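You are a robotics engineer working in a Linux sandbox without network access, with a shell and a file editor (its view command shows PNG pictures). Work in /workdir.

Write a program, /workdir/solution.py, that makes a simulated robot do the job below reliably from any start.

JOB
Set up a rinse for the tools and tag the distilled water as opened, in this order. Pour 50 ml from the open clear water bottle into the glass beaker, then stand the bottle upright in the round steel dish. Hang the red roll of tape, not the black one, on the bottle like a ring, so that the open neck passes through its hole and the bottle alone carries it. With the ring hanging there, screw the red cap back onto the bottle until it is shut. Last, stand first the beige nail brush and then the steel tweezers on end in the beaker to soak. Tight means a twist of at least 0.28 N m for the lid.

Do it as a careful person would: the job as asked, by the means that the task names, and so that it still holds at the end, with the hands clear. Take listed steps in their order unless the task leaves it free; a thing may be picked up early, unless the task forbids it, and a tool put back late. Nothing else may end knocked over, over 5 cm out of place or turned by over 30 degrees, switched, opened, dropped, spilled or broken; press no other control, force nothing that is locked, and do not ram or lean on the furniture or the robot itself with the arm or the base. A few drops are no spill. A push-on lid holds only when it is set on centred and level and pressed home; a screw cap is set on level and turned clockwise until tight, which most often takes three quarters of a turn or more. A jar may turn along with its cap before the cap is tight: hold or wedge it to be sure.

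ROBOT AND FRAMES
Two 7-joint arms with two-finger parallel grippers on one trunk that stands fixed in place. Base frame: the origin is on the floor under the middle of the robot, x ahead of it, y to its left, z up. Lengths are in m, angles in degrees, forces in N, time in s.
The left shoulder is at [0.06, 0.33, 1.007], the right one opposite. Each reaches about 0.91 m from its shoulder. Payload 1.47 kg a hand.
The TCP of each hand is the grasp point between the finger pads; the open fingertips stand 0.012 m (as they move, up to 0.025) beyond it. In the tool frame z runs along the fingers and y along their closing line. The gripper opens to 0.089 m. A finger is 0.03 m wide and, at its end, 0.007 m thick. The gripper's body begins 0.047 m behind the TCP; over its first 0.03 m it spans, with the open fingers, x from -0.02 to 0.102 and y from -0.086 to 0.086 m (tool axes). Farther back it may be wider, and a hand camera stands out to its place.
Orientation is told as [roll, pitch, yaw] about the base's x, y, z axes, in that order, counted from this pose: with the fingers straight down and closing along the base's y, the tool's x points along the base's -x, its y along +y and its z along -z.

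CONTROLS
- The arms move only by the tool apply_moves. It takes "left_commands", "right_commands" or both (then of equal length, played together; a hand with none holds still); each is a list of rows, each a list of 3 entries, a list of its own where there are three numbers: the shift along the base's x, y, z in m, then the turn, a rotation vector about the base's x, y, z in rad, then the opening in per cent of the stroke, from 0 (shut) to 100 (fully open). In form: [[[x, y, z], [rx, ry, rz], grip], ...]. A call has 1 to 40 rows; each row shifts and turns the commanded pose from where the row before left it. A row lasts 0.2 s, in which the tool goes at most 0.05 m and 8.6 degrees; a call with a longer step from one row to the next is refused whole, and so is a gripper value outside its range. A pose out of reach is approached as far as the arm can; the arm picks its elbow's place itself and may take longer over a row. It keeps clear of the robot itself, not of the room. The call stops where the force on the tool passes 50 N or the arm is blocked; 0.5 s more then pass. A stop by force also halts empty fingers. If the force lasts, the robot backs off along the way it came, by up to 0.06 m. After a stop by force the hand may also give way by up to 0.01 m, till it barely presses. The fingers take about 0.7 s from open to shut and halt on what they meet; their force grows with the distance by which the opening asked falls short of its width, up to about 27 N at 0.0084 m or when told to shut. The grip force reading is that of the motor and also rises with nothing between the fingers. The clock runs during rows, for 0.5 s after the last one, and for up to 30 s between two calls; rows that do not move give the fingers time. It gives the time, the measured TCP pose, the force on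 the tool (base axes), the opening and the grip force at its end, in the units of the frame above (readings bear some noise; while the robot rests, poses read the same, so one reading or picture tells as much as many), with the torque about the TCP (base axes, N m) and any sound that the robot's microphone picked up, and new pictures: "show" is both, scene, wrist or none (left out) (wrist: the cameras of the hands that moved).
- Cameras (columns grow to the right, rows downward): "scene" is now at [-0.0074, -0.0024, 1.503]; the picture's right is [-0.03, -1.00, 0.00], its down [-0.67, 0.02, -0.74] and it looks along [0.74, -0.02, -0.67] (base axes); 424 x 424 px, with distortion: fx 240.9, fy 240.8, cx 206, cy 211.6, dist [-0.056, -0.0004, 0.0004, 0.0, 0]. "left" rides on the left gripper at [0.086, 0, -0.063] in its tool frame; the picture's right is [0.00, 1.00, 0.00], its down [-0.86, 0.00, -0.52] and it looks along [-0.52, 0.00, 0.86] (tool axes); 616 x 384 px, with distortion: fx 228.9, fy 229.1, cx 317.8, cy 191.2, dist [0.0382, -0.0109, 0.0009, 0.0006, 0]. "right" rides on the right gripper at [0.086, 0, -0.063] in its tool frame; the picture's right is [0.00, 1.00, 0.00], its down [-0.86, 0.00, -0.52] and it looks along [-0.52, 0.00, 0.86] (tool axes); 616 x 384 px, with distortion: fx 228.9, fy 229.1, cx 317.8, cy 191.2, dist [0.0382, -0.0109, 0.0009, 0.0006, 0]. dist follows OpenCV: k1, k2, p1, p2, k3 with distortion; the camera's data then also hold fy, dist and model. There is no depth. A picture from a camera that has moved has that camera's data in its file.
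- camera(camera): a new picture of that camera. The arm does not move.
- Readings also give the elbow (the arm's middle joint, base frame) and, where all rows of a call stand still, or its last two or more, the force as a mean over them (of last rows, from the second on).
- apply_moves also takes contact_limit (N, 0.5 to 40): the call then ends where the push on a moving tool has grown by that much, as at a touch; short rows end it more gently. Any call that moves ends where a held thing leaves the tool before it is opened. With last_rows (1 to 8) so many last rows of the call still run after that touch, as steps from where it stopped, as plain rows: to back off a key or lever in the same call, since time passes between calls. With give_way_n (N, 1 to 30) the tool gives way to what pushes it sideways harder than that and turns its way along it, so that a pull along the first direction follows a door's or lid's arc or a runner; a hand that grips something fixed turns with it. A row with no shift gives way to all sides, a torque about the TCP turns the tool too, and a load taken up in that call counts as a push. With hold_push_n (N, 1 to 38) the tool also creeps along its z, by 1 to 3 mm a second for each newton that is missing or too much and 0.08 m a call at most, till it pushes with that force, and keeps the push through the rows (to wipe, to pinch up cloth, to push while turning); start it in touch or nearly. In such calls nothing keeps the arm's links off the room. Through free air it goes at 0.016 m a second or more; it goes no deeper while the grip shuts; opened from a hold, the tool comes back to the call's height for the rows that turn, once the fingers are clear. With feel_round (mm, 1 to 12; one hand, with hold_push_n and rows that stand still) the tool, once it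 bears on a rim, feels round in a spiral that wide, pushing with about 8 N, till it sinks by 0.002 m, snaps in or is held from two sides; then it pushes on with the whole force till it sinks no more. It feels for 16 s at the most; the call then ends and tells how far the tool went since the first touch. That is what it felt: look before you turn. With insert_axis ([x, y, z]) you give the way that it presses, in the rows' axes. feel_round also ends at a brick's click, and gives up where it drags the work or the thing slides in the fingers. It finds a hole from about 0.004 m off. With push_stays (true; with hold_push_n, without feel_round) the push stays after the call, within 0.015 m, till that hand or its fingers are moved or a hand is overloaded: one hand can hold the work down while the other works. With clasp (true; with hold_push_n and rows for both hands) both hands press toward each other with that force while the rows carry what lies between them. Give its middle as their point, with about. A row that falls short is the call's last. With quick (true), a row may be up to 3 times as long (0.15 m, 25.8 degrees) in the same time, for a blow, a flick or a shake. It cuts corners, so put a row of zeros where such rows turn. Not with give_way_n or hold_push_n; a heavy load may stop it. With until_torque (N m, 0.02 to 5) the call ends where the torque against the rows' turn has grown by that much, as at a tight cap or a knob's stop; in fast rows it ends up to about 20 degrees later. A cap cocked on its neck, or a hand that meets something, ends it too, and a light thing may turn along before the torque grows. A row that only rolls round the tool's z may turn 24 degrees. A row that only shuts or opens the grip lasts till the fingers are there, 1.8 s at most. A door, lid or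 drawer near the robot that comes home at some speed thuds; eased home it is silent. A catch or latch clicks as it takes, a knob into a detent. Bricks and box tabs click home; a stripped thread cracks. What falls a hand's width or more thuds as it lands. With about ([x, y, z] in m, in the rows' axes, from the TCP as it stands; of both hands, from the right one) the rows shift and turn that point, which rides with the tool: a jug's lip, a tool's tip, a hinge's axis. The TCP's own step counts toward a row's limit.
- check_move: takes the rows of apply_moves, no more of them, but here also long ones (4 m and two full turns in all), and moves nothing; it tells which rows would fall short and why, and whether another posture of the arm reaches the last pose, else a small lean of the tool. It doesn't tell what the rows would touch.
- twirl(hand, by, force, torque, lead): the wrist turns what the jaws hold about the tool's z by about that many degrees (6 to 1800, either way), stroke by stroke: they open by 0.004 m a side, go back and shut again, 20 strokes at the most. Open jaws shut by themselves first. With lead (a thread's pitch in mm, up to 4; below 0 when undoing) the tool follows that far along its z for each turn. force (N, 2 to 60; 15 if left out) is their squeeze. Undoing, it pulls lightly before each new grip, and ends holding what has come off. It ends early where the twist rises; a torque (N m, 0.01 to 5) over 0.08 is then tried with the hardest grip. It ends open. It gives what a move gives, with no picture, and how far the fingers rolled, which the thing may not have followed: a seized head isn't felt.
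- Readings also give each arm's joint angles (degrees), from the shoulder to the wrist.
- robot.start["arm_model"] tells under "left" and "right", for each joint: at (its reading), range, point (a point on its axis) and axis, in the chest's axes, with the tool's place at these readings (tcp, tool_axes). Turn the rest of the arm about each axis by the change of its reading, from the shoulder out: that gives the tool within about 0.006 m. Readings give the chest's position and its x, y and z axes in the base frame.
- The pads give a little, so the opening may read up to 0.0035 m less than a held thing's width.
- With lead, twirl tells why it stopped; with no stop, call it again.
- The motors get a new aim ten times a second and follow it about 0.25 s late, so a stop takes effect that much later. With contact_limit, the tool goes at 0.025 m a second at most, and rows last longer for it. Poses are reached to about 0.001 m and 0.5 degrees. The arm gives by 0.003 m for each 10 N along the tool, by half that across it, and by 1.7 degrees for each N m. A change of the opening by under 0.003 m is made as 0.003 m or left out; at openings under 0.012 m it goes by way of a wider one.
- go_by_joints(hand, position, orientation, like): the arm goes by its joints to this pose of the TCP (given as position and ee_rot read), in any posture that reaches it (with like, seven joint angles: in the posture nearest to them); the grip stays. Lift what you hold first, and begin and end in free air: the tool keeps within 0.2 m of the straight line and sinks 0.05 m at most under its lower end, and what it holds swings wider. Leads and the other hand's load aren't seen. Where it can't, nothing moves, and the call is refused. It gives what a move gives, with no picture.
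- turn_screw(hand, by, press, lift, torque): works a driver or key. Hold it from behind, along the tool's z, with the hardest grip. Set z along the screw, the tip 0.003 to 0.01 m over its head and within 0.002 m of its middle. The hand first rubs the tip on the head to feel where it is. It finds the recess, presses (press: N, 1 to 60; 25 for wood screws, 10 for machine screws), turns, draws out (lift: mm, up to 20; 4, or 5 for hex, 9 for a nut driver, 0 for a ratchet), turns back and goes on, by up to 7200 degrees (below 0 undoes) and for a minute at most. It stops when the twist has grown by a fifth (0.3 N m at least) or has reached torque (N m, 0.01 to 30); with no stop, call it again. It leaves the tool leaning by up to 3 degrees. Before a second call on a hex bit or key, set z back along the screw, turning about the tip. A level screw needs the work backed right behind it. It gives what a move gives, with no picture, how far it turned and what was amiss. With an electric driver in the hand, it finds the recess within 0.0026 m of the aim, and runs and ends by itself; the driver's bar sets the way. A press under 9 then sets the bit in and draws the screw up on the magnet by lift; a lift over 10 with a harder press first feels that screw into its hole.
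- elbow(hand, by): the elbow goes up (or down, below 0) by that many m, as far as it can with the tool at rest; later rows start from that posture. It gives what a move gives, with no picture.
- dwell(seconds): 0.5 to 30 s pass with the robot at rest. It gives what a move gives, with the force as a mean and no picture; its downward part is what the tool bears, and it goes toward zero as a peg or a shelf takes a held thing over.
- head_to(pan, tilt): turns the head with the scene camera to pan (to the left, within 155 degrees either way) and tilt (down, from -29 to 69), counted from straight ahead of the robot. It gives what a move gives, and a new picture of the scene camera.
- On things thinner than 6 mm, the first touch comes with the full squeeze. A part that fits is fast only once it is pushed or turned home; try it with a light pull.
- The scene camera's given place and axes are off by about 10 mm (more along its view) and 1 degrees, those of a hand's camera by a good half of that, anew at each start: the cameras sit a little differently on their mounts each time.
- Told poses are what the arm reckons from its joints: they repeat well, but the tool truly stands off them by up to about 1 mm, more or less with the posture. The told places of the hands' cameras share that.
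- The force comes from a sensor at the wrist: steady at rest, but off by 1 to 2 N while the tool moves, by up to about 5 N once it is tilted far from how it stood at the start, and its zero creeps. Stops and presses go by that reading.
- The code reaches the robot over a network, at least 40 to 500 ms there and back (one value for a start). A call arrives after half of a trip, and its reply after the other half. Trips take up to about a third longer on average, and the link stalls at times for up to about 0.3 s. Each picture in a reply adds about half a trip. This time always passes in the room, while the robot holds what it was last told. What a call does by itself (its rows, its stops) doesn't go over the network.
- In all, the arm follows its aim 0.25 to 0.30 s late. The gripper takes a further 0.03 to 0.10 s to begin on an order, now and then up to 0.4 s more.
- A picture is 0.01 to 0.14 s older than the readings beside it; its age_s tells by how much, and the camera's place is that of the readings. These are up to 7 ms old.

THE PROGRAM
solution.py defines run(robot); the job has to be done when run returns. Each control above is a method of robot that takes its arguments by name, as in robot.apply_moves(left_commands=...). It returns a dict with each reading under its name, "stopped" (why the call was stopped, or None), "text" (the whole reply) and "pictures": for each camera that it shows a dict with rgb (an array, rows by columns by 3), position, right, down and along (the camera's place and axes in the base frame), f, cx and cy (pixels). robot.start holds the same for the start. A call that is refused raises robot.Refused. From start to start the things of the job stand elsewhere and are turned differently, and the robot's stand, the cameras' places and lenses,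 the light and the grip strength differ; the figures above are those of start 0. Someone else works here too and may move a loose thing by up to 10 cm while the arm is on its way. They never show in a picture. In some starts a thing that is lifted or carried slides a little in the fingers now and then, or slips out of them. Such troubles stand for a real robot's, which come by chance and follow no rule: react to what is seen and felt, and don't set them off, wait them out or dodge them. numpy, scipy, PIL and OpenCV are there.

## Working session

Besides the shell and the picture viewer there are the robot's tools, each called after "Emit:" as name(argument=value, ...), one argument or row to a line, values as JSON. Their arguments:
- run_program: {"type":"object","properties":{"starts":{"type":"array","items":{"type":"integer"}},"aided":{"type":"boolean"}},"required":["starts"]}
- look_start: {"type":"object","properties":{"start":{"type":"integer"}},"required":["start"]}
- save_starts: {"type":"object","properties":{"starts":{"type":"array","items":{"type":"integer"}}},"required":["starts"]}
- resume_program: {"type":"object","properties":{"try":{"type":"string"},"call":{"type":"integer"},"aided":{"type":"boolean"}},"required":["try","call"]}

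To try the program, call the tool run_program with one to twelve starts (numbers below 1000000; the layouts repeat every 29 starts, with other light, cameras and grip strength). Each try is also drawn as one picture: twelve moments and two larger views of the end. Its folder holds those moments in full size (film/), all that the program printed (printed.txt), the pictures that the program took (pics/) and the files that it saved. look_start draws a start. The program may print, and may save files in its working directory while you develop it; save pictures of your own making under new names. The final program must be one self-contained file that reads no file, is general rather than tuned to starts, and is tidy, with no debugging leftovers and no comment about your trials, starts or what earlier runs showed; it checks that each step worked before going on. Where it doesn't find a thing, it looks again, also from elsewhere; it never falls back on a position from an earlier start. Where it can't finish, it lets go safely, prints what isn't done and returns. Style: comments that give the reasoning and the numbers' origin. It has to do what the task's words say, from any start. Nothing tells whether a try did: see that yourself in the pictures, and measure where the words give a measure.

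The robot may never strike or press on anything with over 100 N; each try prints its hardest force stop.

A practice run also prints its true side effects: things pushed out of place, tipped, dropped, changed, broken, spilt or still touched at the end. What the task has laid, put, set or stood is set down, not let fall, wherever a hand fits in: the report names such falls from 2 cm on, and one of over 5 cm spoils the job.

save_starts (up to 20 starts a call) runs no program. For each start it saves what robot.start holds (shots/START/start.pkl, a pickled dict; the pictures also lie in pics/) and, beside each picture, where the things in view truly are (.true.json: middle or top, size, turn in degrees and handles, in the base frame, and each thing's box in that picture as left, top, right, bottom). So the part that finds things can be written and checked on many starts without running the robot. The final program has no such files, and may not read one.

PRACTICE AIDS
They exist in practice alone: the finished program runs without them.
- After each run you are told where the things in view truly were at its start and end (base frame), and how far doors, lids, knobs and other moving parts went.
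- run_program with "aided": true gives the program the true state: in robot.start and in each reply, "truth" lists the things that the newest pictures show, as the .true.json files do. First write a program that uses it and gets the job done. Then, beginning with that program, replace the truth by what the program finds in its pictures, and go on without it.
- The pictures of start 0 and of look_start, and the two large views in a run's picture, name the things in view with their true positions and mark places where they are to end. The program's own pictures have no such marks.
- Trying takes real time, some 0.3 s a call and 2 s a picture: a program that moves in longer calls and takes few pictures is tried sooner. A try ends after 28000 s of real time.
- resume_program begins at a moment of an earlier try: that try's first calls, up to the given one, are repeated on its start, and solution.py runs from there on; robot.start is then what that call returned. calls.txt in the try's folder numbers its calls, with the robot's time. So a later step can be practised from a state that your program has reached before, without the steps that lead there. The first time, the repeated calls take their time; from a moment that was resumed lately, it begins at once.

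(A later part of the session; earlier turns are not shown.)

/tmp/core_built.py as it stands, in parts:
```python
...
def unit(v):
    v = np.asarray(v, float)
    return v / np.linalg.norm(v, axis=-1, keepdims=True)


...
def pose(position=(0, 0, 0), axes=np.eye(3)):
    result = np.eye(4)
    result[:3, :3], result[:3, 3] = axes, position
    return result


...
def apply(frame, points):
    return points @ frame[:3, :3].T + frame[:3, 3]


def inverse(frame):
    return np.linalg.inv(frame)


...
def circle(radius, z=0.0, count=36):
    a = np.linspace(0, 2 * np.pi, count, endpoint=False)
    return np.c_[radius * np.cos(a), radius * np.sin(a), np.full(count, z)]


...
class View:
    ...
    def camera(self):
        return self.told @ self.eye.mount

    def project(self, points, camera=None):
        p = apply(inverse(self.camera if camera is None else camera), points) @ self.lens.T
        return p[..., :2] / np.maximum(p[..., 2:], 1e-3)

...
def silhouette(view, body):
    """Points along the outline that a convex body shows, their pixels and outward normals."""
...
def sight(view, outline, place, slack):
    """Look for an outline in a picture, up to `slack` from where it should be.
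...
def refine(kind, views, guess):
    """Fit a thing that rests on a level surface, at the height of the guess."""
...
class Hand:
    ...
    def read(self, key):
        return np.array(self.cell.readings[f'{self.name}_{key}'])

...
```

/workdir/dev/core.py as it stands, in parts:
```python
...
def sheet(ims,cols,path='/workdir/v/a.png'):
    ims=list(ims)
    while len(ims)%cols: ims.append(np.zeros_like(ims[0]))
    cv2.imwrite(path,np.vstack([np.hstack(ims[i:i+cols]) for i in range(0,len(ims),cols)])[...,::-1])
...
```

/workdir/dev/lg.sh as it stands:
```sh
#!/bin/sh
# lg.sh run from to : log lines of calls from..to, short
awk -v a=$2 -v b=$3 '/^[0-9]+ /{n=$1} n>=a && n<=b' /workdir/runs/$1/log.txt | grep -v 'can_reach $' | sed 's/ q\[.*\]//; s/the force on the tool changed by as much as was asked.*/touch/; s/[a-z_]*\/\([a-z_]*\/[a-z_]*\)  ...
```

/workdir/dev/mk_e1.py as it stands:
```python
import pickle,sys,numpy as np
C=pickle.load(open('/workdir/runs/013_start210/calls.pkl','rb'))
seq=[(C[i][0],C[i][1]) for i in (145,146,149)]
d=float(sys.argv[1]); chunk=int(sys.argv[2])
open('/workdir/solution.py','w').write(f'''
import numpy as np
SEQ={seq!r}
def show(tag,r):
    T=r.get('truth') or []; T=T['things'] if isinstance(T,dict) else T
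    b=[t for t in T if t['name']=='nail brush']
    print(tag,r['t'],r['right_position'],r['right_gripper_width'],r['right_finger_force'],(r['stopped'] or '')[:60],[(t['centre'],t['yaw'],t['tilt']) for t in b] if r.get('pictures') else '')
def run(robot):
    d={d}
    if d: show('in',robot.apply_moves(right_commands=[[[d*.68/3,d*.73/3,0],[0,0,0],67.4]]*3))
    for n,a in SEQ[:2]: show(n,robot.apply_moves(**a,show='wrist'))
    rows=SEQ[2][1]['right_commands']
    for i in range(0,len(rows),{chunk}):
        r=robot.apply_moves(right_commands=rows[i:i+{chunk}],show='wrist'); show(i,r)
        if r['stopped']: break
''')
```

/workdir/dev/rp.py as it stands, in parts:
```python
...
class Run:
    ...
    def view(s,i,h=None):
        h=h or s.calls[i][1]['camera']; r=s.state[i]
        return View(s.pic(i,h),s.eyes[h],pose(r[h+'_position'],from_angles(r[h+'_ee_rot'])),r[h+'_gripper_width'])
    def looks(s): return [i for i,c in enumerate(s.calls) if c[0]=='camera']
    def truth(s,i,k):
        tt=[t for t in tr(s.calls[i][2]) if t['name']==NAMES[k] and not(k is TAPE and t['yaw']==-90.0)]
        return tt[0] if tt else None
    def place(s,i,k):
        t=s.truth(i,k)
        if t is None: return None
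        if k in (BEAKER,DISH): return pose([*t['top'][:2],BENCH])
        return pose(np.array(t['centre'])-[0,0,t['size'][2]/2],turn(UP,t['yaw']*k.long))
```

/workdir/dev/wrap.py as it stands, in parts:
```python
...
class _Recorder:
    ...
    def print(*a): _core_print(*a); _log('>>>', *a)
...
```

Emit:
resume_program(
  try="013_start210",
  call=144,
  aided=true,
)

```text
start 210: the program ran to its end; ended at 315 s after 11 calls; force stops 0; side effects: brush is still touched; picture: runs/015_start210/film.png
truly, at the start (base frame, m): distilled water bottle middle [0.685, 0.06, 0.871], turned -135.0 degrees; lab beaker middle [0.552, -0.054, 0.797], turned -38.0 degrees; parts dish top [0.665, 0.22, 0.764], turned -90.0 degrees; insulating tape middle [0.626, 0.557, 0.759], turned -130.0 degrees; nail brush middle [0.603, -0.191, 0.767], turned 47.0 degrees; tweezers middle [0.556, -0.5, 0.754], turned 53.0 degrees
truly, at the end (base frame, m): distilled water bottle middle [0.667, 0.22, 0.885], turned -175.0 degrees; lab beaker middle [0.552, -0.054, 0.797], turned -38.0 degrees; parts dish top [0.665, 0.22, 0.764], turned -90.0 degrees; insulating tape middle [0.667, 0.22, 0.975], turned -85.0 degrees; nail brush middle [0.501, -0.048, 0.963], turned 87.0 degrees; beaker top [0.553, -0.055, 0.754], turned -38.0 degrees; lid middle [0.667, 0.22, 1.0], turned 155.0 degrees; insulating tape middle [0.625, 0.46, 0.759], turned -90.0 degrees; memory chip middle [0.779, 0.011, 0.753], turned -102.0 degrees; steel parts dish middle [0.665, 0.22, 0.771], turned -90.0 degrees; memory chip middle [0.784, 0.062, 0.753], turned -66.0 degrees; soldering iron middle [0.823, 0.422, 0.788], turned -90.0 degrees; memory chip middle [0.822,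 0.038, 0.753], turned -128.0 degrees; iron stand middle [0.822, 0.417, 0.773], turned -90.0 degrees; solder wick middle [0.795, 0.114, 0.754], turned -115.0 degrees; soldering station switch middle [0.887, 0.546, 0.82], turned to -0.0 degrees (shut 0.0, open 44.0)
truly, parts that move: top desk pedestal drawer slides from 0 (shut) to 455 (open) mm: 0 at the start, 0 to 0 on the way, 0 at the end; tester bay spring slides from 0 (shut) to 4 (open) mm: -0 at the start, -0 to -0 on the way, -0 at the end; first charger bay spring slides from 0 (shut) to 4 (open) mm: -0 at the start, -0 to -0 on the way, -0 at the end; second charger bay spring slides from 0 (shut) to 4 (open) mm: -0 at the start, -0 to -0 on the way, -0 at the end; tester dial turns from 0 (shut) to 180 (open) degrees: 0 at the start, 0 to 0 on the way, 0 at the end; copy socket lever turns from 0 (shut) to 80 (open) degrees: 0 at the start, 0 to 0 on the way, 0 at the end; copy socket jaw slides from 0 (shut) to 5 (open) mm: 0 at the start, 0 to 0 on the way, 0 at the end; write button slides from 0 (shut) to 3 (open) mm: -0 at the start, -0 to -0 on the way, -0 at the end
apply_moves 295.9 [0.5709, -0.2238, 0.7815] 0.036 25.7  [([0.603, -0.19, 0.767], 46.0, 0)]
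apply_moves 298.4 [0.5709, -0.2234, 0.9014] 0.036 25.7  [([0.602, -0.19, 0.887], 46.0, 0)]
0 300.2 [0.562, -0.2056, 0.912] 0.036 26.2  [([0.589, -0.17, 0.894], 56.0, 11)]
3 302.0 [0.5522, -0.1844, 0.925] 0.036 25.5  [([0.573, -0.148, 0.901], 66.0, 24)]
6 303.9 [0.5423, -0.1631, 0.9387] 0.036 25.9  [([0.559, -0.129, 0.909], 75.0, 37)]
9 305.8 [0.5319, -0.143, 0.9512] 0.036 25.9  [([0.544, -0.112, 0.916], 83.0, 49)]
12 307.6 [0.5212, -0.122, 0.9635] 0.036 26.3  [([0.531, -0.097, 0.924], 91.0, 60)]
15 309.4 [0.5114, -0.101, 0.9768] 0.036 25.8  [([0.521, -0.082, 0.933], 97.0, 71)]
18 311.2 [0.5017, -0.0801, 0.9901] 0.036 25.7  [([0.512, -0.069, 0.944], 103.0, 80)]
21 313.0 [0.4908, -0.0586, 1.0033] 0.036 26.0  [([0.503, -0.055, 0.957], 108.0, 87)]
24 314.6 [0.4862, -0.0487, 1.0095] 0.036 26.0  [([0.501, -0.048, 0.963], 85.0, 90)]
```

```bash
cd /workdir/dev; python3 mk_e1.py 0 40
```

```text
(no output)
```

Emit:
resume_program(
  try="013_start210",
  call=144,
  aided=true,
)

```text
start 210: the program ran to its end; ended at 305 s after 3 calls; force stops 0; side effects: brush is still touched; picture: runs/016_start210/film.png
truly, at the start (base frame, m): distilled water bottle middle [0.685, 0.06, 0.871], turned -135.0 degrees; lab beaker middle [0.552, -0.054, 0.797], turned -38.0 degrees; parts dish top [0.665, 0.22, 0.764], turned -90.0 degrees; insulating tape middle [0.626, 0.557, 0.759], turned -130.0 degrees; nail brush middle [0.603, -0.191, 0.767], turned 47.0 degrees; tweezers middle [0.556, -0.5, 0.754], turned 53.0 degrees
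truly, at the end (base frame, m): distilled water bottle middle [0.667, 0.22, 0.885], turned -175.0 degrees; lab beaker middle [0.552, -0.054, 0.797], turned -38.0 degrees; parts dish top [0.665, 0.22, 0.764], turned -90.0 degrees; insulating tape middle [0.667, 0.22, 0.975], turned -85.0 degrees; nail brush middle [0.5, -0.048, 0.963], turned 92.0 degrees; beaker top [0.553, -0.055, 0.754], turned -38.0 degrees; lid middle [0.667, 0.22, 1.0], turned 155.0 degrees; insulating tape middle [0.625, 0.46, 0.759], turned -90.0 degrees; memory chip middle [0.779, 0.011, 0.753], turned -102.0 degrees; steel parts dish middle [0.665, 0.22, 0.771], turned -90.0 degrees; memory chip middle [0.784, 0.062, 0.753], turned -66.0 degrees; soldering iron middle [0.823, 0.422, 0.788], turned -90.0 degrees; memory chip middle [0.822, 0.038, 0.753], turned -128.0 degrees; iron stand middle [0.822, 0.417, 0.773], turned -90.0 degrees; solder wick middle [0.795, 0.114, 0.754], turned -115.0 degrees; soldering station switch middle [0.887, 0.546, 0.82], turned to -0.0 degrees (shut 0.0, open 44.0)
truly, parts that move: top desk pedestal drawer slides from 0 (shut) to 455 (open) mm: 0 at the start, 0 to 0 on the way, 0 at the end; tester bay spring slides from 0 (shut) to 4 (open) mm: -0 at the start, -0 to -0 on the way, -0 at the end; first charger bay spring slides from 0 (shut) to 4 (open) mm: -0 at the start, -0 to -0 on the way, -0 at the end; second charger bay spring slides from 0 (shut) to 4 (open) mm: -0 at the start, -0 to -0 on the way, -0 at the end; tester dial turns from 0 (shut) to 180 (open) degrees: 0 at the start, 0 to 0 on the way, 0 at the end; soldering station switch turns from 0 (shut) to 44 (open) degrees: -0 at the start, -0 to -0 on the way, -0 at the end
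apply_moves 295.9 [0.5709, -0.2238, 0.7815] 0.036 25.7  [([0.603, -0.19, 0.767], 46.0, 0)]
apply_moves 298.4 [0.5712, -0.224, 0.9019] 0.036 25.7  [([0.603, -0.191, 0.887], 46.0, 0)]
0 304.9 [0.4861, -0.0484, 1.0091] 0.036 26.2  [([0.5, -0.048, 0.963], 89.0, 90)]
```

```bash
cd /workdir; cat src/d_arm.py
```

```text
# ------------------------------------------------------------------------------- the arm model
# Bodies are sets of spheres (x, y, z, radius); obstacles are upright columns (x, y, radius, top).

NO_SPHERES = np.zeros((0, 4))
PALM = np.array([[0, y, -0.073, 0.026] for y in (-0.026, 0, 0.026)]
                + [[0, y, -0.115, 0.035] for y in (-0.015, 0.015)]
                + [[0, 0, z, 0.045] for z in (-0.16, -0.21, -0.26)]
                + [[0.09, 0, -0.08, 0.027], [0.06, 0, -0.11, 0.012],      # the camera on its stalk
                   [-0.042, 0, -0.108, 0.026]])                           # the box opposite it
POSTS = np.array([[-0.03, 0, 0.08, 1.6], [0.06, 0.33, 0.06, 1.07], [0.06, -0.33, 0.06, 1.07]])
CLUTTER = 0.03               # the small things that lie about near the job are lower than this
HIGH = 1.12                  # a TCP up here carries the tools well over everything


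def finger_spheres(width):
    tip, inner = tip_reach(width), width / 2
    one = np.array([[x, inner + 0.0035, tip - 0.004, 0.004] for x in (-0.011, 0.011)]
                   + [[x, inner + 0.0065, tip - 0.022, 0.007] for x in (-0.009, 0.009)]
                   + [[0, inner + 0.008, tip - 0.048, 0.014],
                      [0, 0.048 + 0.337 * width, tip - 0.083, 0.012]])
    return np.vstack([one, one * [1, -1, 1, 1]])


def placed(frames, spheres):
    """Spheres given in a frame's own axes, for one frame or a stack of them."""
    centres = spheres[:, :3] @ np.swapaxes(frames[..., :3, :3], -1, -2) + frames[..., None, :3, 3]
    return np.concatenate([centres, np.broadcast_to(spheres[:, 3:], centres.shape[:-1] + (1,))], -1)


def column_gap(spheres, columns):
    if not len(columns) or not spheres.shape[-2]:
        return np.ones(spheres.shape[:-2])
    s = spheres[..., None, :]
    out = np.hypot(s[..., 0] - columns[:, 0], s[..., 1] - columns[:, 1]) - columns[:, 2]
    over = s[..., 2] - columns[:, 3]
    gap = np.where((out > 0) & (over > 0), np.hypot(out, over), np.maximum(out, over))
    return (gap - s[..., 3]).min((-1, -2))


def sphere_gap(spheres, others):
    squares = ((spheres[..., :3] ** 2).sum(-1)[..., None] + (others[:, :3] ** 2).sum(-1)
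               - 2 * spheres[..., :3] @ others[:, :3].T)
    return (np.sqrt(np.maximum(squares, 0)) - spheres[..., 3:] - others[:, 3]).min((-1, -2))


class Arm:
    """Forward and inverse kinematics, for many postures at once."""

    def __init__(self, start, name):
        model = start['arm_model'][name]
        chest = pose(start['chest position'], np.array(start['chest axes']).T)
        self.at = np.radians(model['at'])
        self.points = apply(chest, np.array(model['point']))
        self.axes = unit(np.array(model['axis']) @ chest[:3, :3].T)
        self.tool = chest @ pose(
            model['tcp'], Rotation.from_matrix(np.array(model['tool_axes']).T).as_matrix())
        self.twists = np.zeros((7, 4, 4))
        for twist, axis, point in zip(self.twists, self.axes, self.points):
            twist[:3, :3] = np.cross(np.eye(3), axis)
            twist[:3, 3] = -np.cross(axis, point)
        # The elbow is straight at 23 degrees, and folds the arm onto itself beyond about 160.
        limits = np.array(model['range'], float) + [3, -3]
        limits[3], limits[5, 1] = (28, 162), 150
        self.low, self.high = np.radians(limits).T
        # Beyond these, the shoulder is turned over or the wrist is bent backward.
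        limits[0, 0], limits[2, 1], limits[5, 0] = -45, 45, 0
        self.easy = np.radians(limits).T

    def forward(self, q):
        """The tool's pose, and each joint's point and axis."""
        frame, points, axes = np.eye(4), [], []
        for twist, point, axis, angle in zip(self.twists, self.points, self.axes, (q - self.at).T):
            angle = angle[:, None, None]
            frame = frame @ (np.eye(4) + np.sin(angle) * twist + (1 - np.cos(angle)) * (twist @ twist))
            points.append(frame[:, :3, :3] @ point + frame[:, :3, 3])
            axes.append(frame[:, :3, :3] @ axis)
        return frame @ self.tool, np.stack(points, 1), np.stack(axes, 1)

    def solve(self, targets, q, steps):
        """Damped least-norm steps toward the targets, which is how the rows move the arm too."""
        free = np.ones(q.shape)
        for step in range(steps + 1):
            tool, points, axes = self.forward(q)
            spin = 0.5 * np.cross(tool[:, :3, :3], targets[:, :3, :3], axis=1).sum(2)
            error = np.c_[targets[:, :3, 3] - tool[:, :3, 3], 0.3 * spin]
            reached = np.linalg.norm(error, axis=1) < 0.001
            if step == steps or (step and reached.all()):
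                return q, reached & (np.einsum('nij,nij->n', tool[:, :3, :3], targets[:, :3, :3]) > 2)
            slopes = np.concatenate([np.cross(axes, tool[:, None, :3, 3] - points), 0.3 * axes], 2)
            slopes *= free[..., None]
            change = (slopes @ np.linalg.solve(np.swapaxes(slopes, 1, 2) @ slopes + 1e-4 * np.eye(6),
                                               error[..., None]))[..., 0]
            change /= np.maximum(1, abs(change).max(1, keepdims=True) / 0.5)
            # A joint that has run into its limit sits the next step out.
            q, wanted = np.clip(q + change, self.low, self.high), q + change
            free = np.where(q == wanted, 1.0, 0.02)

    def links(self, q):
        """Spheres over the upper arm, the elbow, the forearm and the wrist."""
        points = self.forward(q.reshape(-1, 7))[1]
        shoulder, elbow, wrist = points[:, 0], points[:, 3], points[:, 5]
        centres = [(shoulder + elbow) / 2] + [elbow + s * (wrist - elbow) for s in np.linspace(0, 1, 5)]
        radii = np.broadcast_to([[0.06], [0.07], [0.06], [0.06], [0.06], [0.055]], (len(points), 6, 1))
        return np.concatenate([np.stack(centres, 1), radii], 2).reshape(*q.shape[:-1], 6, 4)


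# ------------------------------------------------------------------------------ planning moves

@dataclass
class Leg:
    """A straight move to a pose. `near` names the things that the hand is meant to come up to."""
    tool: np.ndarray
    width: float
    load: np.ndarray = None  # spheres in tool axes
    near: tuple = ()


@dataclass
class Option:
    """One way of doing something: its legs, how much it is disliked, and the caller's note."""
    legs: list
    cost: float = 0.0
    note: object = None


@dataclass
class Way:
    """How to get to an option's first pose: by rows through `via`, or by way of a new posture."""
    cost: float
    option: Option
    via: list = None
    posture: np.ndarray = None


def between(a, b, step=0.035, degrees=14):
    """Poses along the straight move from a to b, without a itself."""
    shift, spin = difference(a, b)
    count = int(np.ceil(max(np.linalg.norm(shift) / step,
                            np.degrees(np.linalg.norm(spin)) / degrees, 1e-6)))
    shares = np.arange(1, count + 1)[:, None] / count
    poses = np.tile(np.eye(4), (count, 1, 1))
    poses[:, :3, :3] = Rotation.from_rotvec(shares * spin).as_matrix() @ a[:3, :3]
    poses[:, :3, 3] = a[:3, 3] + shares * shift
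    return poses


def tightness(gap):
    """The cost of passing this closely: none beyond 3 cm, and ruled out under 2 mm."""
    return np.where(gap < 0.002, np.inf, 2 * np.clip(1 - gap / 0.03, 0, 1) ** 2)


class Planner:
    """Weighs moves of one arm against the bench, the things on it and the other arm."""

    def __init__(self, arm, other_arm, columns, front):
        self.arm, self.other_arm, self.columns, self.front = arm, other_arm, columns, front

    def columns_but(self, near=()):
        return np.vstack([NO_SPHERES] + [c for kind, c in self.columns.items() if kind not in near])

    def bench_gap(self, spheres):
        out = self.front - spheres[..., 0]
        over = spheres[..., 2] - BENCH - CLUTTER
        gap = np.where((out > 0) & (over > 0), np.hypot(out, over), np.maximum(out, over))
        return (gap - spheres[..., 3]).min(-1)

    def hand_gap(self, poses, leg):
        """How much room the hand and its load have at each pose."""
        tips = np.vstack([finger_spheres(leg.width), NO_SPHERES if leg.load is None else leg.load])
        body = placed(poses, np.vstack([PALM, tips]))
        low = body[..., :len(PALM), :] if leg.near else body
        return np.min([column_gap(body, self.columns_but(leg.near)), self.bench_gap(low) + 0.01,
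                       column_gap(body, POSTS), sphere_gap(body, self.other_arm) - 0.005], 0)

    def link_gap(self, q):
        links = self.arm.links(q)
        return np.min([column_gap(links, self.columns_but()), self.bench_gap(links),
                       column_gap(links[..., :4, :], POSTS[:1]), column_gap(links[..., 4:, :], POSTS),
                       sphere_gap(links, self.other_arm) - 0.01], 0)

    def path(self, start, legs):
        """The poses along the legs, and the least room that the hand has on the way."""
        poses, gap = [start[None]], 1.0
        for leg in legs:
            poses.append(between(poses[-1][-1], leg.tool))
            gap = min(gap, self.hand_gap(poses[-1], leg).min())
        return np.concatenate(poses), gap

    def follow(self, paths, q):
        """Follow each path from its posture. Returns the costs and the last postures."""
        length = max(map(len, paths))
        poses = np.stack([path[np.minimum(np.arange(length), len(path) - 1)] for path in paths])
        postures, cost = [q], np.zeros(len(q))
        for k in range(1, length):
            live = np.isfinite(cost) & (k < np.array([len(path) for path in paths]))
            q = q.copy()
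            if live.any():
                q[live], reached = self.arm.solve(poses[live, k], q[live], 7)
                cost[live] += np.where(reached, 0, np.inf)
            postures.append(q)
        postures = np.stack(postures, 1)
        live = np.isfinite(cost)
        if live.any():
            way = postures[live]
            margin = np.degrees(np.minimum(way - self.arm.low, self.arm.high - way)[:, 1:].min((1, 2)))
            jump = np.degrees(abs(np.diff(way, axis=1)).max((1, 2)))     # large near a singularity
            odd = np.maximum(self.arm.easy[0] - way, way - self.arm.easy[1]).max(1).clip(0, 0.5).sum(1)
            cost[live] += (np.clip(1 - margin / 20, 0, 1) ** 2 + np.clip(jump / 20 - 1, 0, None) + 2 * odd
                           + tightness(self.link_gap(way).min(1) - 0.005))
        return cost, q

    def gate(self, tool):
        """A pose high over the given one, and near enough for the wrist to get up there."""
        high = at_height(tool, max(tool[2, 3], HIGH))
        wrist = backed(high, 0.247)[:3, 3] - self.arm.points[0]
        room = np.sqrt(max(0.6 ** 2 - wrist[2] ** 2, 0.09))
        return shifted(high, -unit(wrist * [1, 1, 0]) * max(np.hypot(*wrist[:2]) - room, 0))

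    def stretch(self, option):
        """The cost of having the wrist near the end of its reach."""
        wrists = np.array([backed(leg.tool, 0.247)[:3, 3] for leg in option.legs])
        far = np.linalg.norm(wrists - self.arm.points[0], axis=1).max()
        return np.inf if far > 0.76 else 10 * max(far - 0.62, 0)

    def shortlist(self, options, count=20):
        """The options that leave the hand the most room, each with its cost."""
        rated = [(option.cost + self.stretch(option)
                  + tightness(self.path(option.legs[0].tool, option.legs)[1]), option)
                 for option in options]
        rated = sorted((r for r in rated if np.isfinite(r[0])), key=lambda r: r[0])
        return rated[:count]

    def by_rows(self, here, q, rated):
        """Ways that keep the arm's posture."""
        ways, paths = [], []
        for cost, option in rated:
            entry = option.legs[0]
            rest = self.path(entry.tool, option.legs[1:])[0][1:]
            had = self.hand_gap(here[None], Leg(here, entry.width, entry.load))[0]
            rise = shifted(here, max(entry.tool[2, 3] - here[2, 3], 0.05) * UP)
            for extra, via in ((0, []), (0.15, [rise]), (0.15, [self.gate(entry.tool)]),
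                               (0.3, [self.gate(here), self.gate(entry.tool)]),
                               (0.4, [rise, self.gate(here), self.gate(entry.tool)])):
                poses, gap = self.path(here, [Leg(tool, entry.width, entry.load)
                                              for tool in via + [entry.tool]])
                # A hand that is close to something already may move on, only not closer still.
                extra += tightness(gap + max(0.03 - had, 0) * (gap > had - 0.001))
                if np.isfinite(extra):
                    paths.append(np.concatenate([poses, rest]))
                    ways.append(Way(cost + extra + 0.01 * len(paths[-1]), option, via=via))
        if ways:
            for way, cost in zip(ways, self.follow(paths, np.tile(q, (len(ways), 1)))[0]):
                way.cost += cost
        return [way for way in ways if np.isfinite(way.cost)]

    def by_joints(self, q, rated, seeds=28):
        """Ways that begin with a swing into a new posture, high over the option's first pose."""
        starts = []
        for cost, option in rated:
            entry = option.legs[0]
            gate = self.gate(entry.tool)
            poses, gap = self.path(gate, [Leg(gate, entry.width, entry.load)] + option.legs)
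            if gap >= 0.002:
                starts.append((cost + 0.01 * len(poses), option, poses))
        if not starts:
            return []
        index = np.repeat(np.arange(len(starts)), seeds)
        guesses = np.random.default_rng(0).uniform(*self.arm.easy, (len(index), 7))
        postures, reached = self.arm.solve(np.stack([starts[i][2][0] for i in index]), guesses, 25)
        index, postures = index[reached], postures[reached]
        if not len(index):
            return []
        costs, ends = self.follow([starts[i][2] for i in index], postures)
        elbow_height = self.arm.links(ends)[:, 1, 2]
        costs += 0.5 + 0.12 * abs(postures - q).max(1) + 3 * np.clip(1.1 - elbow_height, 0, None)
        return [Way(starts[i][0] + cost, starts[i][1], posture=posture)
                for i, cost, posture in zip(index, costs, postures)
                if np.isfinite(cost) and abs(posture - q).max() > 0.3]

    def joint_route(self, start, goal, leg):
        """Postures from one to the other, by way of a third where the direct swing is not clear.

        Each swing also meets go_by_joints' own bounds, so that it has no reason to go round.
        """
        spread = np.linspace(0, 1, 150)[:, None] * np.random.default_rng(0).normal(size=(150, 7))
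        middles = np.clip((start + goal) / 2 + spread, self.arm.low + 0.1, self.arm.high - 0.1)
        shares = np.linspace(0, 1, 13)[:, None]

        def clear(a, b):
            q = a[:, None] + shares * (b - a)[:, None]
            poses = self.arm.forward(q.reshape(-1, 7))[0].reshape(*q.shape[:2], 4, 4)
            p = poses[..., :3, 3]
            line = p[:, :1] + shares * (p[:, -1:] - p[:, :1])
            return ((np.linalg.norm(p - line, axis=2).max(1) < 0.19)
                    & (p[..., 2].min(1) > np.minimum(p[:, 0, 2], p[:, -1, 2]) - 0.045)
                    & (self.hand_gap(poses, leg).min(1) > 0.03) & (self.link_gap(q).min(1) > 0.015))

        if clear(start[None], goal[None])[0]:
            return [goal]
        good = clear(np.tile(start, (150, 1)), middles) & clear(middles, np.tile(goal, (150, 1)))
        return [middles[np.argmax(good)], goal] if good.any() else None
```

```bash
cd /workdir; grep -v '^      fit beaker' runs/013_start207/log.txt > /tmp/l.txt; grep -n -B3 'beaker had been moved' runs/013_start207/log.txt | cut -c1-150 | head -12; grep -n -B6 'lost sight of the bottle' runs/013_start207/log.txt | cut -c1-190 | head -36
```

```text
64-      fit beaker 0.61 at (583.1,19.0,845.0) lean 0.0 d(0.3,-0.4,0.0)
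65-      fit beaker 0.64 at (582.4,19.2,845.0) lean 0.0 d(-0.3,-0.3,0.0)
66-      fit beaker 0.66 at (582.0,19.2,845.0) lean 0.0 d(-0.8,-0.3,0.0)
67:>>> pour 50 ml into the beaker: the beaker had been moved
--
112-      fit beaker 0.64 at (634.9,94.6,845.0) lean 0.0 d(0.3,-0.0,-0.0)
113-      fit beaker 0.70 at (634.9,94.6,845.0) lean 0.0 d(0.3,-0.1,-0.0)
114-      fit beaker 0.60 at (634.9,94.4,845.0) lean 0.0 d(0.3,-0.3,-0.0)
115:>>> pour 50 ml into the beaker: the beaker had been moved
--
144-      fit beaker 0.59 at (585.0,18.2,845.0) lean 0.0 d(0.0,-0.2,0.0)
145-      fit beaker 0.61 at (584.7,18.6,845.0) lean 0.0 d(-0.3,0.1,0.0)
553-      fit red tape 1.00 at (595.1,332.1,1056.7) lean 0.4 d(-0.0,-0.0,-0.0) err (1.1,-0.9,1.7)
554-      fit red tape 1.00 at (595.0,332.1,1056.7) lean 0.4 d(-0.2,-0.0,0.0) err (1.0,-0.9,1.7)
555-      fit red tape 1.00 at (595.0,332.3,1056.6) lean 0.7 d(-0.1,0.2,-0.1) err (1.0,-0.7,1.6)
556-      fit bottle 0.16 at (580.0,283.0,885.5) lean 0.0 d(-1.9,-0.5,-0.0) err (-2.0,3.0,0.5)
557-      cand bottle [0.32, 0.0, 0.0]
558-      fit bottle 0.12 at (675.2,241.1,885.5) lean 0.0 d(-2.7,-0.4,-0.0) err (93.2,-38.9,0.5)
559:>>> hang the red tape on the bottle: lost sight of the bottle
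--
573-      fit red tape 1.00 at (621.2,316.0,1056.1) lean 0.1 d(-0.0,-0.0,-0.0) err (1.2,-1.0,2.1)
574-      fit red tape 1.00 at (620.9,316.4,1055.6) lean 0.1 d(-0.3,0.4,-0.5) err (0.9,-0.6,1.6)
575-      fit red tape 1.00 at (620.9,316.4,1055.6) lean 0.1 d(-0.2,0.4,-0.5) err (0.9,-0.6,1.6)
576-      fit bottle 0.24 at (587.3,279.7,885.5) lean 0.0 d(1.7,-1.5,-0.0) err (5.3,-0.3,0.5)
577-      cand bottle [0.31, 0.0, 0.0]
578-      fit bottle 0.12 at (666.7,245.5,885.5) lean 0.0 d(1.1,0.2,0.0) err (84.7,-34.5,0.5)
579:>>> hang the red tape on the bottle: lost sight of the bottle
--
593-      fit red tape 1.00 at (620.6,316.6,1056.8) lean 0.5 d(-0.0,-0.0,-0.0) err (0.6,-0.4,1.8)
594-      fit red tape 1.00 at (620.7,315.8,1056.7) lean 0.5 d(0.1,-0.8,-0.2) err (0.7,-1.2,1.7)
595-      fit red tape 1.00 at (620.7,315.8,1056.7) lean 0.5 d(0.1,-0.8,-0.2) err (0.7,-1.2,1.7)
596-      fit bottle 0.25 at (587.3,279.6,885.5) lean 0.0 d(2.2,-1.6,0.0) err (5.3,-0.4,0.5)
597-      cand bottle [0.3, 0.0, 0.0]
598-      fit bottle 0.16 at (668.4,244.2,885.5) lean 0.0 d(1.3,1.0,0.0) err (86.4,-35.8,0.5)
599:>>> hang the red tape on the bottle: lost sight of the bottle
--
665-      fit red tape 0.95 at (594.6,333.9,1056.3) lean 0.2 d(-0.0,0.0,0.0) err (1.6,-1.1,1.3)
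666-      fit red tape 1.00 at (594.0,334.6,1056.7) lean 0.2 d(-0.7,0.8,0.4) err (1.0,-0.4,1.7)
667-      fit red tape 1.00 at (594.0,334.8,1056.6) lean 0.4 d(-0.7,0.9,0.3) err (1.0,-0.2,1.6)
668-      fit bottle 0.14 at (579.8,283.5,885.5) lean 0.0 d(-2.2,-0.3,-0.0) err (-2.2,3.5,0.5)
669-      cand bottle [0.32, 0.0, 0.0]
670-      fit bottle 0.11 at (674.5,243.5,885.5) lean 0.0 d(-1.5,-0.3,0.0) err (92.5,-36.5,0.5)
671:>>> hang the red tape on the bottle: lost sight of the bottle
```

```bash
cd /workdir; W=150 dev/lg.sh 013_start207 1 40 | awk '/fit beaker/{n++; if(n%12!=1) next} {print}' | head -70; grep -B12 'lost sight of the bottle' runs/013_start207/log.txt | grep -E '^[0-9]+ .*look'
```

```text
1 3.1 persist/survey l (540.2,420.6,1069.4) x^90.0 w88.7 F[0.0,-0.3,0.4]
2 5.5 persist/survey l (560.3,340.0,1100.5) x^65.1 w88.7 F[0.8,-1.0,-0.8]
3 8.2 persist/survey l (580.1,199.1,1080.0) x^89.6 w88.7 F[-0.6,0.6,0.3]
4 10.6 persist/survey l (519.5,140.2,1099.5) x^90.3 w88.7 F[0.0,0.0,-0.1]
      cand bottle [0.32, 0.16, 0.11]
      fit bottle 0.70 at (566.6,-25.5,871.5) lean 0.0 d(0.6,0.5,0.0) err (1.6,-0.5,0.5)
      cand beaker [0.54, 0.22, 0.15]
      fit beaker 0.87 at (636.7,91.4,845.0) lean 0.0 d(0.7,-0.6,-0.0)
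      cand dish [0.92, 0.59, 0.47]
      fit dish 0.95 at (578.7,284.2,770.0) lean 0.0 d(-1.3,-3.8,0.0) err (0.7,0.2,0.0)
      fit dish 0.21 at (808.8,-324.1,770.0) lean 0.0 d(0.8,-0.1,-0.0) err (230.8,-608.1,-0.0)
      fit dish 0.09 at (755.7,391.1,770.0) lean 0.0 d(1.7,-2.9,0.0) err (177.7,107.1,0.0)
      cand red tape [0.44, 0.21, 0.16]
      fit red tape 1.00 at (644.5,546.4,759.5) lean 0.0 d(4.5,6.4,0.0) err (1.5,0.4,0.5)
      fit red tape 0.14 at (809.4,240.5,759.5) lean 0.0 d(1.4,0.5,-0.0) err (166.4,-305.5,0.5)
      cand cap [0.77, 0.5, 0.26]
      fit cap 0.94 at (520.9,119.5,761.0) lean 0.0 d(0.9,-0.5,0.0) err (0.9,-0.5,0.0)
      fit cap 0.19 at (626.4,513.7,761.0) lean 0.0 d(-1.6,3.7,-0.0) err (106.4,393.7,-0.0)
      cand nail brush [0.7, 0.35, 0.3]
      fit nail brush 0.96 at (589.5,-452.8,767.0) lean 0.0 d(1.5,-4.8,0.0) err (0.5,-0.8,0.0)
      fit nail brush 0.39 at (613.0,-466.6,767.0) lean 0.0 d(-9.0,3.4,-0.0) err (24.0,-14.6,-0.0)
      fit nail brush 0.33 at (556.9,-433.3,767.0) lean 0.0 d(2.9,-7.3,0.0) err (-32.1,18.7,0.0)
      cand tweezers [0.9, 0.56, 0.55]
6 20.0 persist/pour/take_bottle/reach_for/go/move l (460.4,480.6,1120.5) x^90.2 w88.7 F[-0.1,-0.3,0.4]
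8 24.6 persist/pour/take_bottle/go/move r (512.1,-121.0,1019.9) x^0.1 w88.7 F[-0.2,0.4,-1.9]
9 0.0 persist/pour/reach_for/look right
      fit bottle 0.78 at (564.8,-21.5,871.5) lean 0.0 d(-1.8,4.0,0.0) err (-0.2,3.5,0.5)
      fit bottle 0.79 at (564.8,-21.4,871.5) lean 0.0 d(-0.1,0.1,0.0) err (-0.2,3.6,0.5)
      fit beaker 0.38 at (636.9,96.9,845.0) lean 0.0 d(0.1,5.5,0.0)
      cand beaker [0.46, 0.25, 0.22]
      fit beaker 0.61 at (583.5,18.9,845.0) lean 0.0 d(0.8,-0.5,0.0)
>>> pour 50 ml into the beaker: the beaker had been moved
10 25.9 persist/back_out/move r (511.9,-120.8,1020.2) x^0.0 w88.7 F[-0.1,0.4,-1.9]
12 27.7 persist/pour/take_bottle/go/move r (509.8,-116.9,1020.2) x^0.0 w88.7 F[0.0,0.3,-1.8]
13 0.0 persist/pour/reach_for/look right
      fit bottle 0.81 at (565.0,-21.5,871.5) lean 0.0 d(0.2,0.0,0.0) err (-0.0,3.5,0.5)
      fit bottle 0.81 at (565.0,-21.5,871.5) lean 0.0 d(0.0,0.0,0.0) err (-0.0,3.5,0.5)
      fit beaker 0.59 at (584.1,18.1,845.0) lean 0.0 d(1.5,-0.5,0.0)
14 29.7 persist/pour/reach_for/move r (520.4,-99.7,930.0) x^0.0 w88.7 F[-0.2,0.4,-1.7]
15 0.0 persist/pour/reach_for/look right
      fit bottle 0.88 at (564.6,-21.9,871.5) lean 0.0 d(-0.3,-0.5,0.0) err (-0.4,3.1,0.5)
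      fit bottle 0.88 at (564.6,-21.9,871.5) lean 0.0 d(0.0,-0.0,0.0) err (-0.4,3.1,0.5)
      fit beaker 0.29 at (580.8,15.1,845.0) lean 0.0 d(-1.8,-3.6,-0.0)
      cand beaker [0.33, 0.25, 0.24]
      fit beaker 0.59 at (634.5,94.1,845.0) lean 0.0 d(-0.1,-0.6,-0.0)
>>> pour 50 ml into the beaker: the beaker had been moved
16 31.8 persist/back_out/move r (510.1,-117.0,1019.9) x^0.0 w88.7 F[-0.1,0.4,-1.9]
18 33.7 persist/pour/take_bottle/go/move r (508.6,-116.7,1019.3) x^0.0 w88.7 F[0.0,0.4,-1.9]
19 0.0 persist/pour/reach_for/look right
      fit bottle 0.81 at (564.7,-21.2,871.5) lean 0.0 d(0.1,0.7,0.0) err (-0.3,3.8,0.5)
      fit bottle 0.81 at (564.7,-21.2,871.5) lean 0.0 d(-0.0,0.0,0.0) err (-0.3,3.8,0.5)
      fit beaker 0.41 at (636.7,97.1,845.0) lean 0.0 d(1.7,2.7,0.0)
      cand beaker [0.44, 0.24, 0.24]
      fit beaker 0.70 at (584.6,18.5,845.0) lean 0.0 d(-0.4,0.0,0.0)
>>> pour 50 ml into the beaker: the beaker had been moved
20 35.1 persist/back_out/move r (508.7,-116.7,1019.5) x^0.0 w88.7 F[-0.1,0.5,-1.8]
22 36.8 persist/pour/take_bottle/go/move r (509.8,-116.7,1020.6) x^0.0 w88.7 F[0.0,0.5,-2.1]
23 0.0 persist/pour/reach_for/look right
      fit bottle 0.80 at (564.9,-22.0,871.5) lean 0.0 d(0.2,-0.7,0.0) err (-0.1,3.0,0.5)
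      fit bottle 0.80 at (564.9,-22.0,871.5) lean 0.0 d(0.0,-0.0,0.0) err (-0.1,3.0,0.5)
      fit beaker 0.68 at (584.8,17.9,845.0) lean 0.0 d(0.2,-0.6,-0.0)
24 38.8 persist/pour/reach_for/move r (520.0,-99.4,930.3) x^0.0 w88.7 F[-0.1,0.6,-1.9]
25 0.0 persist/pour/reach_for/look right
      fit bottle 0.83 at (564.8,-22.1,871.5) lean 0.0 d(-0.0,-0.2,0.0) err (-0.2,2.9,0.5)
      fit bottle 0.83 at (564.8,-22.1,871.5) lean 0.0 d(-0.0,0.0,0.0) err (-0.2,2.9,0.5)
      fit beaker 0.32 at (581.2,15.2,845.0) lean 0.0 d(-3.4,-3.3,0.0)
      cand beaker [0.32, 0.24, 0.24]
      fit beaker 0.62 at (634.7,94.2,845.0) lean 0.0 d(0.1,-0.3,-0.0)
>>> pour 50 ml into the beaker: the beaker had been moved
26 41.0 persist/back_out/move r (510.1,-117.5,1020.5) x^0.0 w88.7 F[0.0,0.5,-1.6]
128 0.0 persist/hang_tape/look left
136 0.0 persist/hang_tape/look left
144 0.0 persist/hang_tape/look left
180 0.0 persist/hang_tape/look left
```

```bash
cd /workdir/dev; export OMP_NUM_THREADS=1 OPENBLAS_NUM_THREADS=1; cat > t50.py <<'E'
from rp import *
R=Run('013_start207'); ims=[]
def mark(v,items):
    im=v.rgb.copy()
    for k,p,c in items:
        for o in k.outlines:
            for q in np.clip(silhouette(v,apply(p,o.body))[1],-999,1999)[::2]: cv2.circle(im,tuple((q*16).astype(int)),10,c,-1,cv2.LINE_AA,4)
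    return im
for i in (9,15): ims.append(mark(R.view(i),[(BEAKER,pose([.638,.092,BENCH]),(0,255,0)),(BEAKER,pose([.584,.019,BENCH]),(255,0,255))]))
for i in (128,136): v=R.view(i); ims.append(mark(v,[(BOTTLE,R.place(i,BOTTLE),(0,255,0))]))
sheet(ims,2)
E
python3 t50.py
```

```text
(no output)
```

View /workdir/v/a.png

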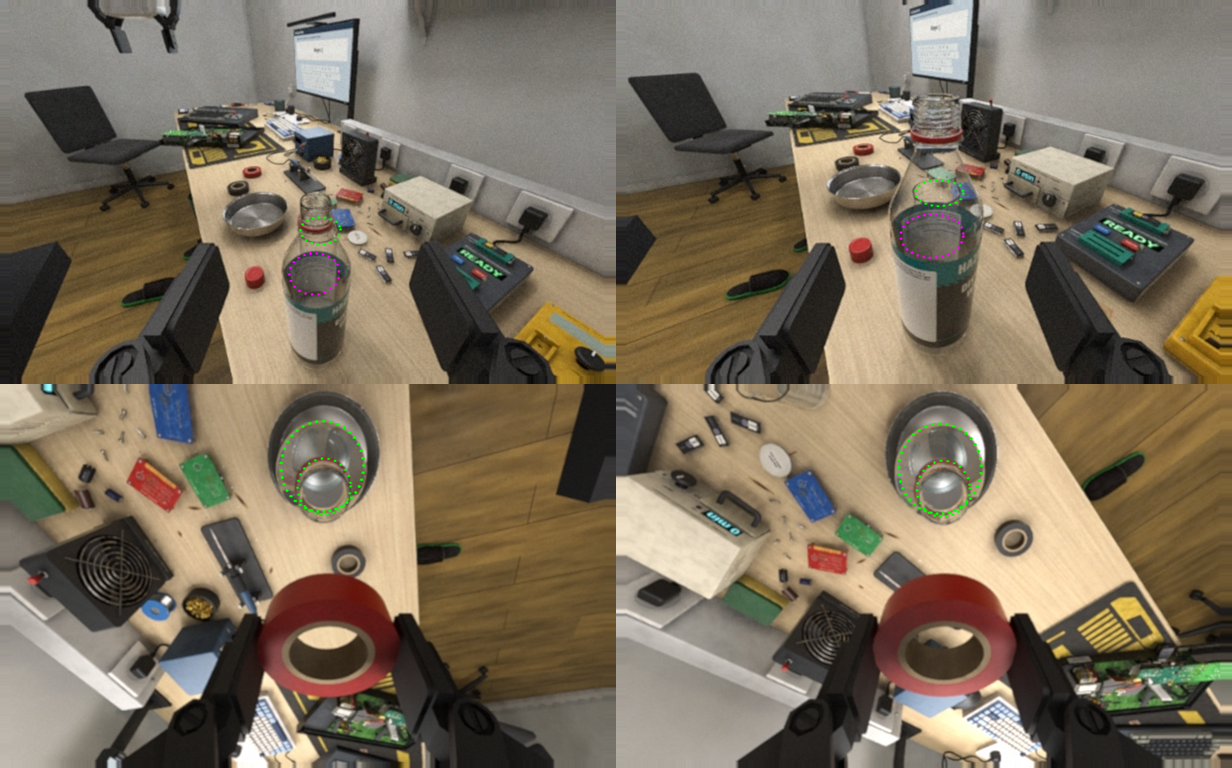

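```bash
cd /workdir/dev; export OMP_NUM_THREADS=1 OPENBLAS_NUM_THREADS=1; cat >> rp.py <<'E'
def whos(R):
    log=open(R.d+'/log.txt').read().split('\n'); return {int(l.split()[0]):l.split()[2] for l in log if l[:1].isdigit() and len(l.split())>2}
E
cat > t51.py <<'E'
from rp import *
ims=[]
for d in sorted(glob.glob('/workdir/runs/01[23]*')):
    R=Run(d); W=whos(R)
    for i in [i for i in R.looks() if W[i].endswith('hang_tape/look')][:1]:
        v=R.view(i); P=R.place(i,BOTTLE); p,s=refine(BOTTLE,[v],P); c=v.project(P[:3,3]+.22*UP); k=2.8
        parts=[sight(v,o,p,0) for o in BOTTLE.outlines]
        print(d[-3:],i,f'{s:.2f}',(p[:2,3]-P[:2,3])*1000,[(np.round(x[-1][:2]/x[-1][1]*len(x[0])) if x else None) for x in parts],'cam off',apply(inverse(P),v.camera[:3,3])*1000)
        M=np.array([[k,0,150-k*c[0]],[0,k,150-k*c[1]]]); im=cv2.warpAffine(v.rgb,M,(300,300),flags=cv2.INTER_CUBIC)
        cv2.putText(im,f'{d[-3:]} {s:.2f}',(2,12),0,.4,(255,255,0)); ims.append(im)
sheet(ims,4)
E
python3 t51.py
```

```text
203 106 0.43 [ 2.27 -0.96] [array([21., 21.]), array([14., 75.]), None] cam off [ 22.13 -21.92 376.44]
204 252 0.40 [-0.53 -1.59] [array([20., 20.]), array([13., 78.]), None] cam off [ 18.78 -20.02 368.28]
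205 105 0.40 [ 0.94 -1.18] [array([20., 20.]), array([13., 82.]), None] cam off [  6.19 -20.8  358.02]
206 96 0.36 [ 0.23 -1.84] [array([19., 21.]), array([ 9., 71.]), array([0., 1.])] cam off [ 21.51 -31.75 384.47]
207 128 0.33 [ 0.64 -1.32] [array([21., 21.]), array([ 4., 78.]), None] cam off [ -3.9  -28.2  369.01]
208 99 0.41 [-0.26 -0.44] [array([20., 23.]), array([ 9., 66.]), array([ 8., 11.])] cam off [ -2.   -41.33 375.5 ]
209 97 0.38 [ 0.69 -1.14] [array([22., 23.]), array([ 7., 67.]), array([ 2., 10.])] cam off [ 11.09 -40.04 375.06]
210 100 0.41 [1.62 0.64] [array([21., 23.]), array([14., 76.]), None] cam off [ 26.91 -19.73 372.32]
211 101 0.48 [-0.14  0.25] [array([22., 23.]), array([21., 71.]), array([2., 8.])] cam off [-13.08 -36.35 372.52]
212 108 0.43 [-0.43 -0.22] [array([17., 24.]), array([14., 65.]), array([ 8., 13.])] cam off [ -4.09 -42.72 371.5 ]
213 95 0.44 [ 0.44 -0.74] [array([23., 25.]), array([15., 80.]), None] cam off [  3.29 -36.78 357.05]
214 105 0.41 [ 0.9  -0.17] [array([22., 22.]), array([12., 76.]), None] cam off [ 28.26 -19.92 374.03]
```

View /workdir/v/a.png

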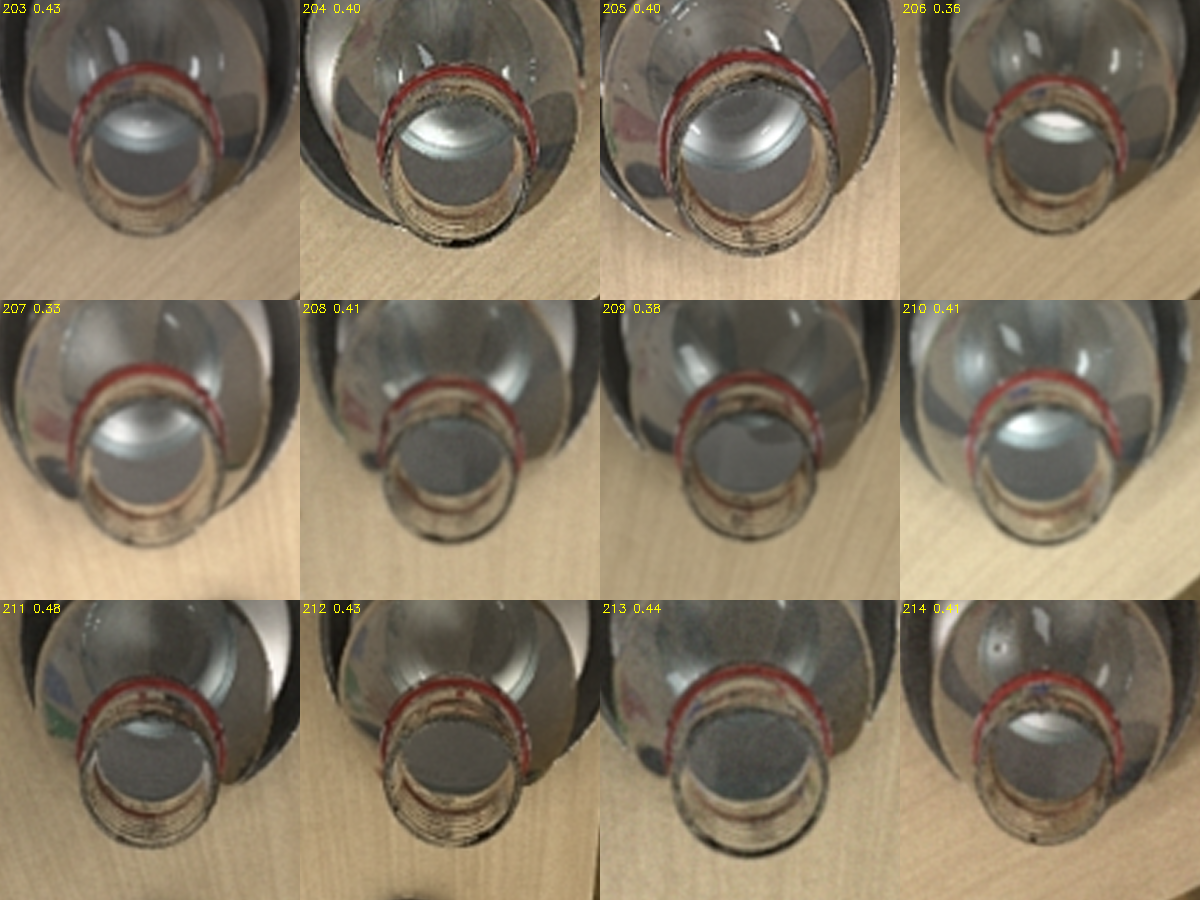

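```bash
cd /workdir/dev; export OMP_NUM_THREADS=1 OPENBLAS_NUM_THREADS=1; cat > t52.py <<'E'
from rp import *
D=[]
for d in sorted(glob.glob('/workdir/runs/01[23]*')):
    R=Run(d); W=whos(R)
    for i,h in [(i,h) for i in range(1,5) for h in HANDS]+[(i,None) for i in R.looks() if any(x in W[i] for x in('take_bottle','pour/reach_for','stand_bottle/verify','stand_bottle/seen','hang_tape/look','hang_tape/take','hang_tape/reach'))]:
        t=R.truth(i,BOTTLE)
        if not t or t['tilt']>1: continue
        v=R.view(i,h); P=R.place(i,BOTTLE); p,s=refine(BOTTLE,[v],P)
        parts=[sight(v,o,p,0) for o in BOTTLE.outlines]; c=apply(inverse(P),v.camera[:3,3])-.14*UP
        D.append([np.degrees(np.arcsin(unit(c)[2])),np.linalg.norm(c)]+[y for x in parts for y in ((np.round(x[-1][:2]/x[-1][1]*len(x[0]))) if x else (0,0))])
D=np.array(D)
for a in range(20,90,5):
    m=(D[:,0]>=a)&(D[:,0]<a+5)
    if m.any(): S=D[m].sum(0); print(a,m.sum(),f'dist {D[m,1].mean():.2f}',*[f'{S[k]/max(S[k+1],1):.2f}/{S[k+1]/m.sum():.0f}' for k in (2,4,6)])
E
python3 t52.py
```

```text
20 10 dist 0.21 0.60/25 0.76/30 0.87/30
25 16 dist 0.28 0.70/13 0.88/21 0.85/20
30 22 dist 0.32 0.82/13 0.81/16 0.89/16
35 31 dist 0.29 0.68/21 0.65/30 0.88/28
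40 25 dist 0.34 0.79/13 0.77/22 0.85/21
45 26 dist 0.35 0.88/14 0.76/17 0.79/17
50 40 dist 0.27 0.77/25 0.75/27 0.80/23
55 10 dist 0.20 0.92/47 0.62/29 0.83/14
60 6 dist 0.30 0.87/15 0.47/29 0.85/26
65 2 dist 0.27 0.83/21 0.14/39 0.78/26
75 3 dist 0.24 0.83/23 0.13/60 0.56/15
80 16 dist 0.25 0.95/21 0.14/72 0.49/3
```

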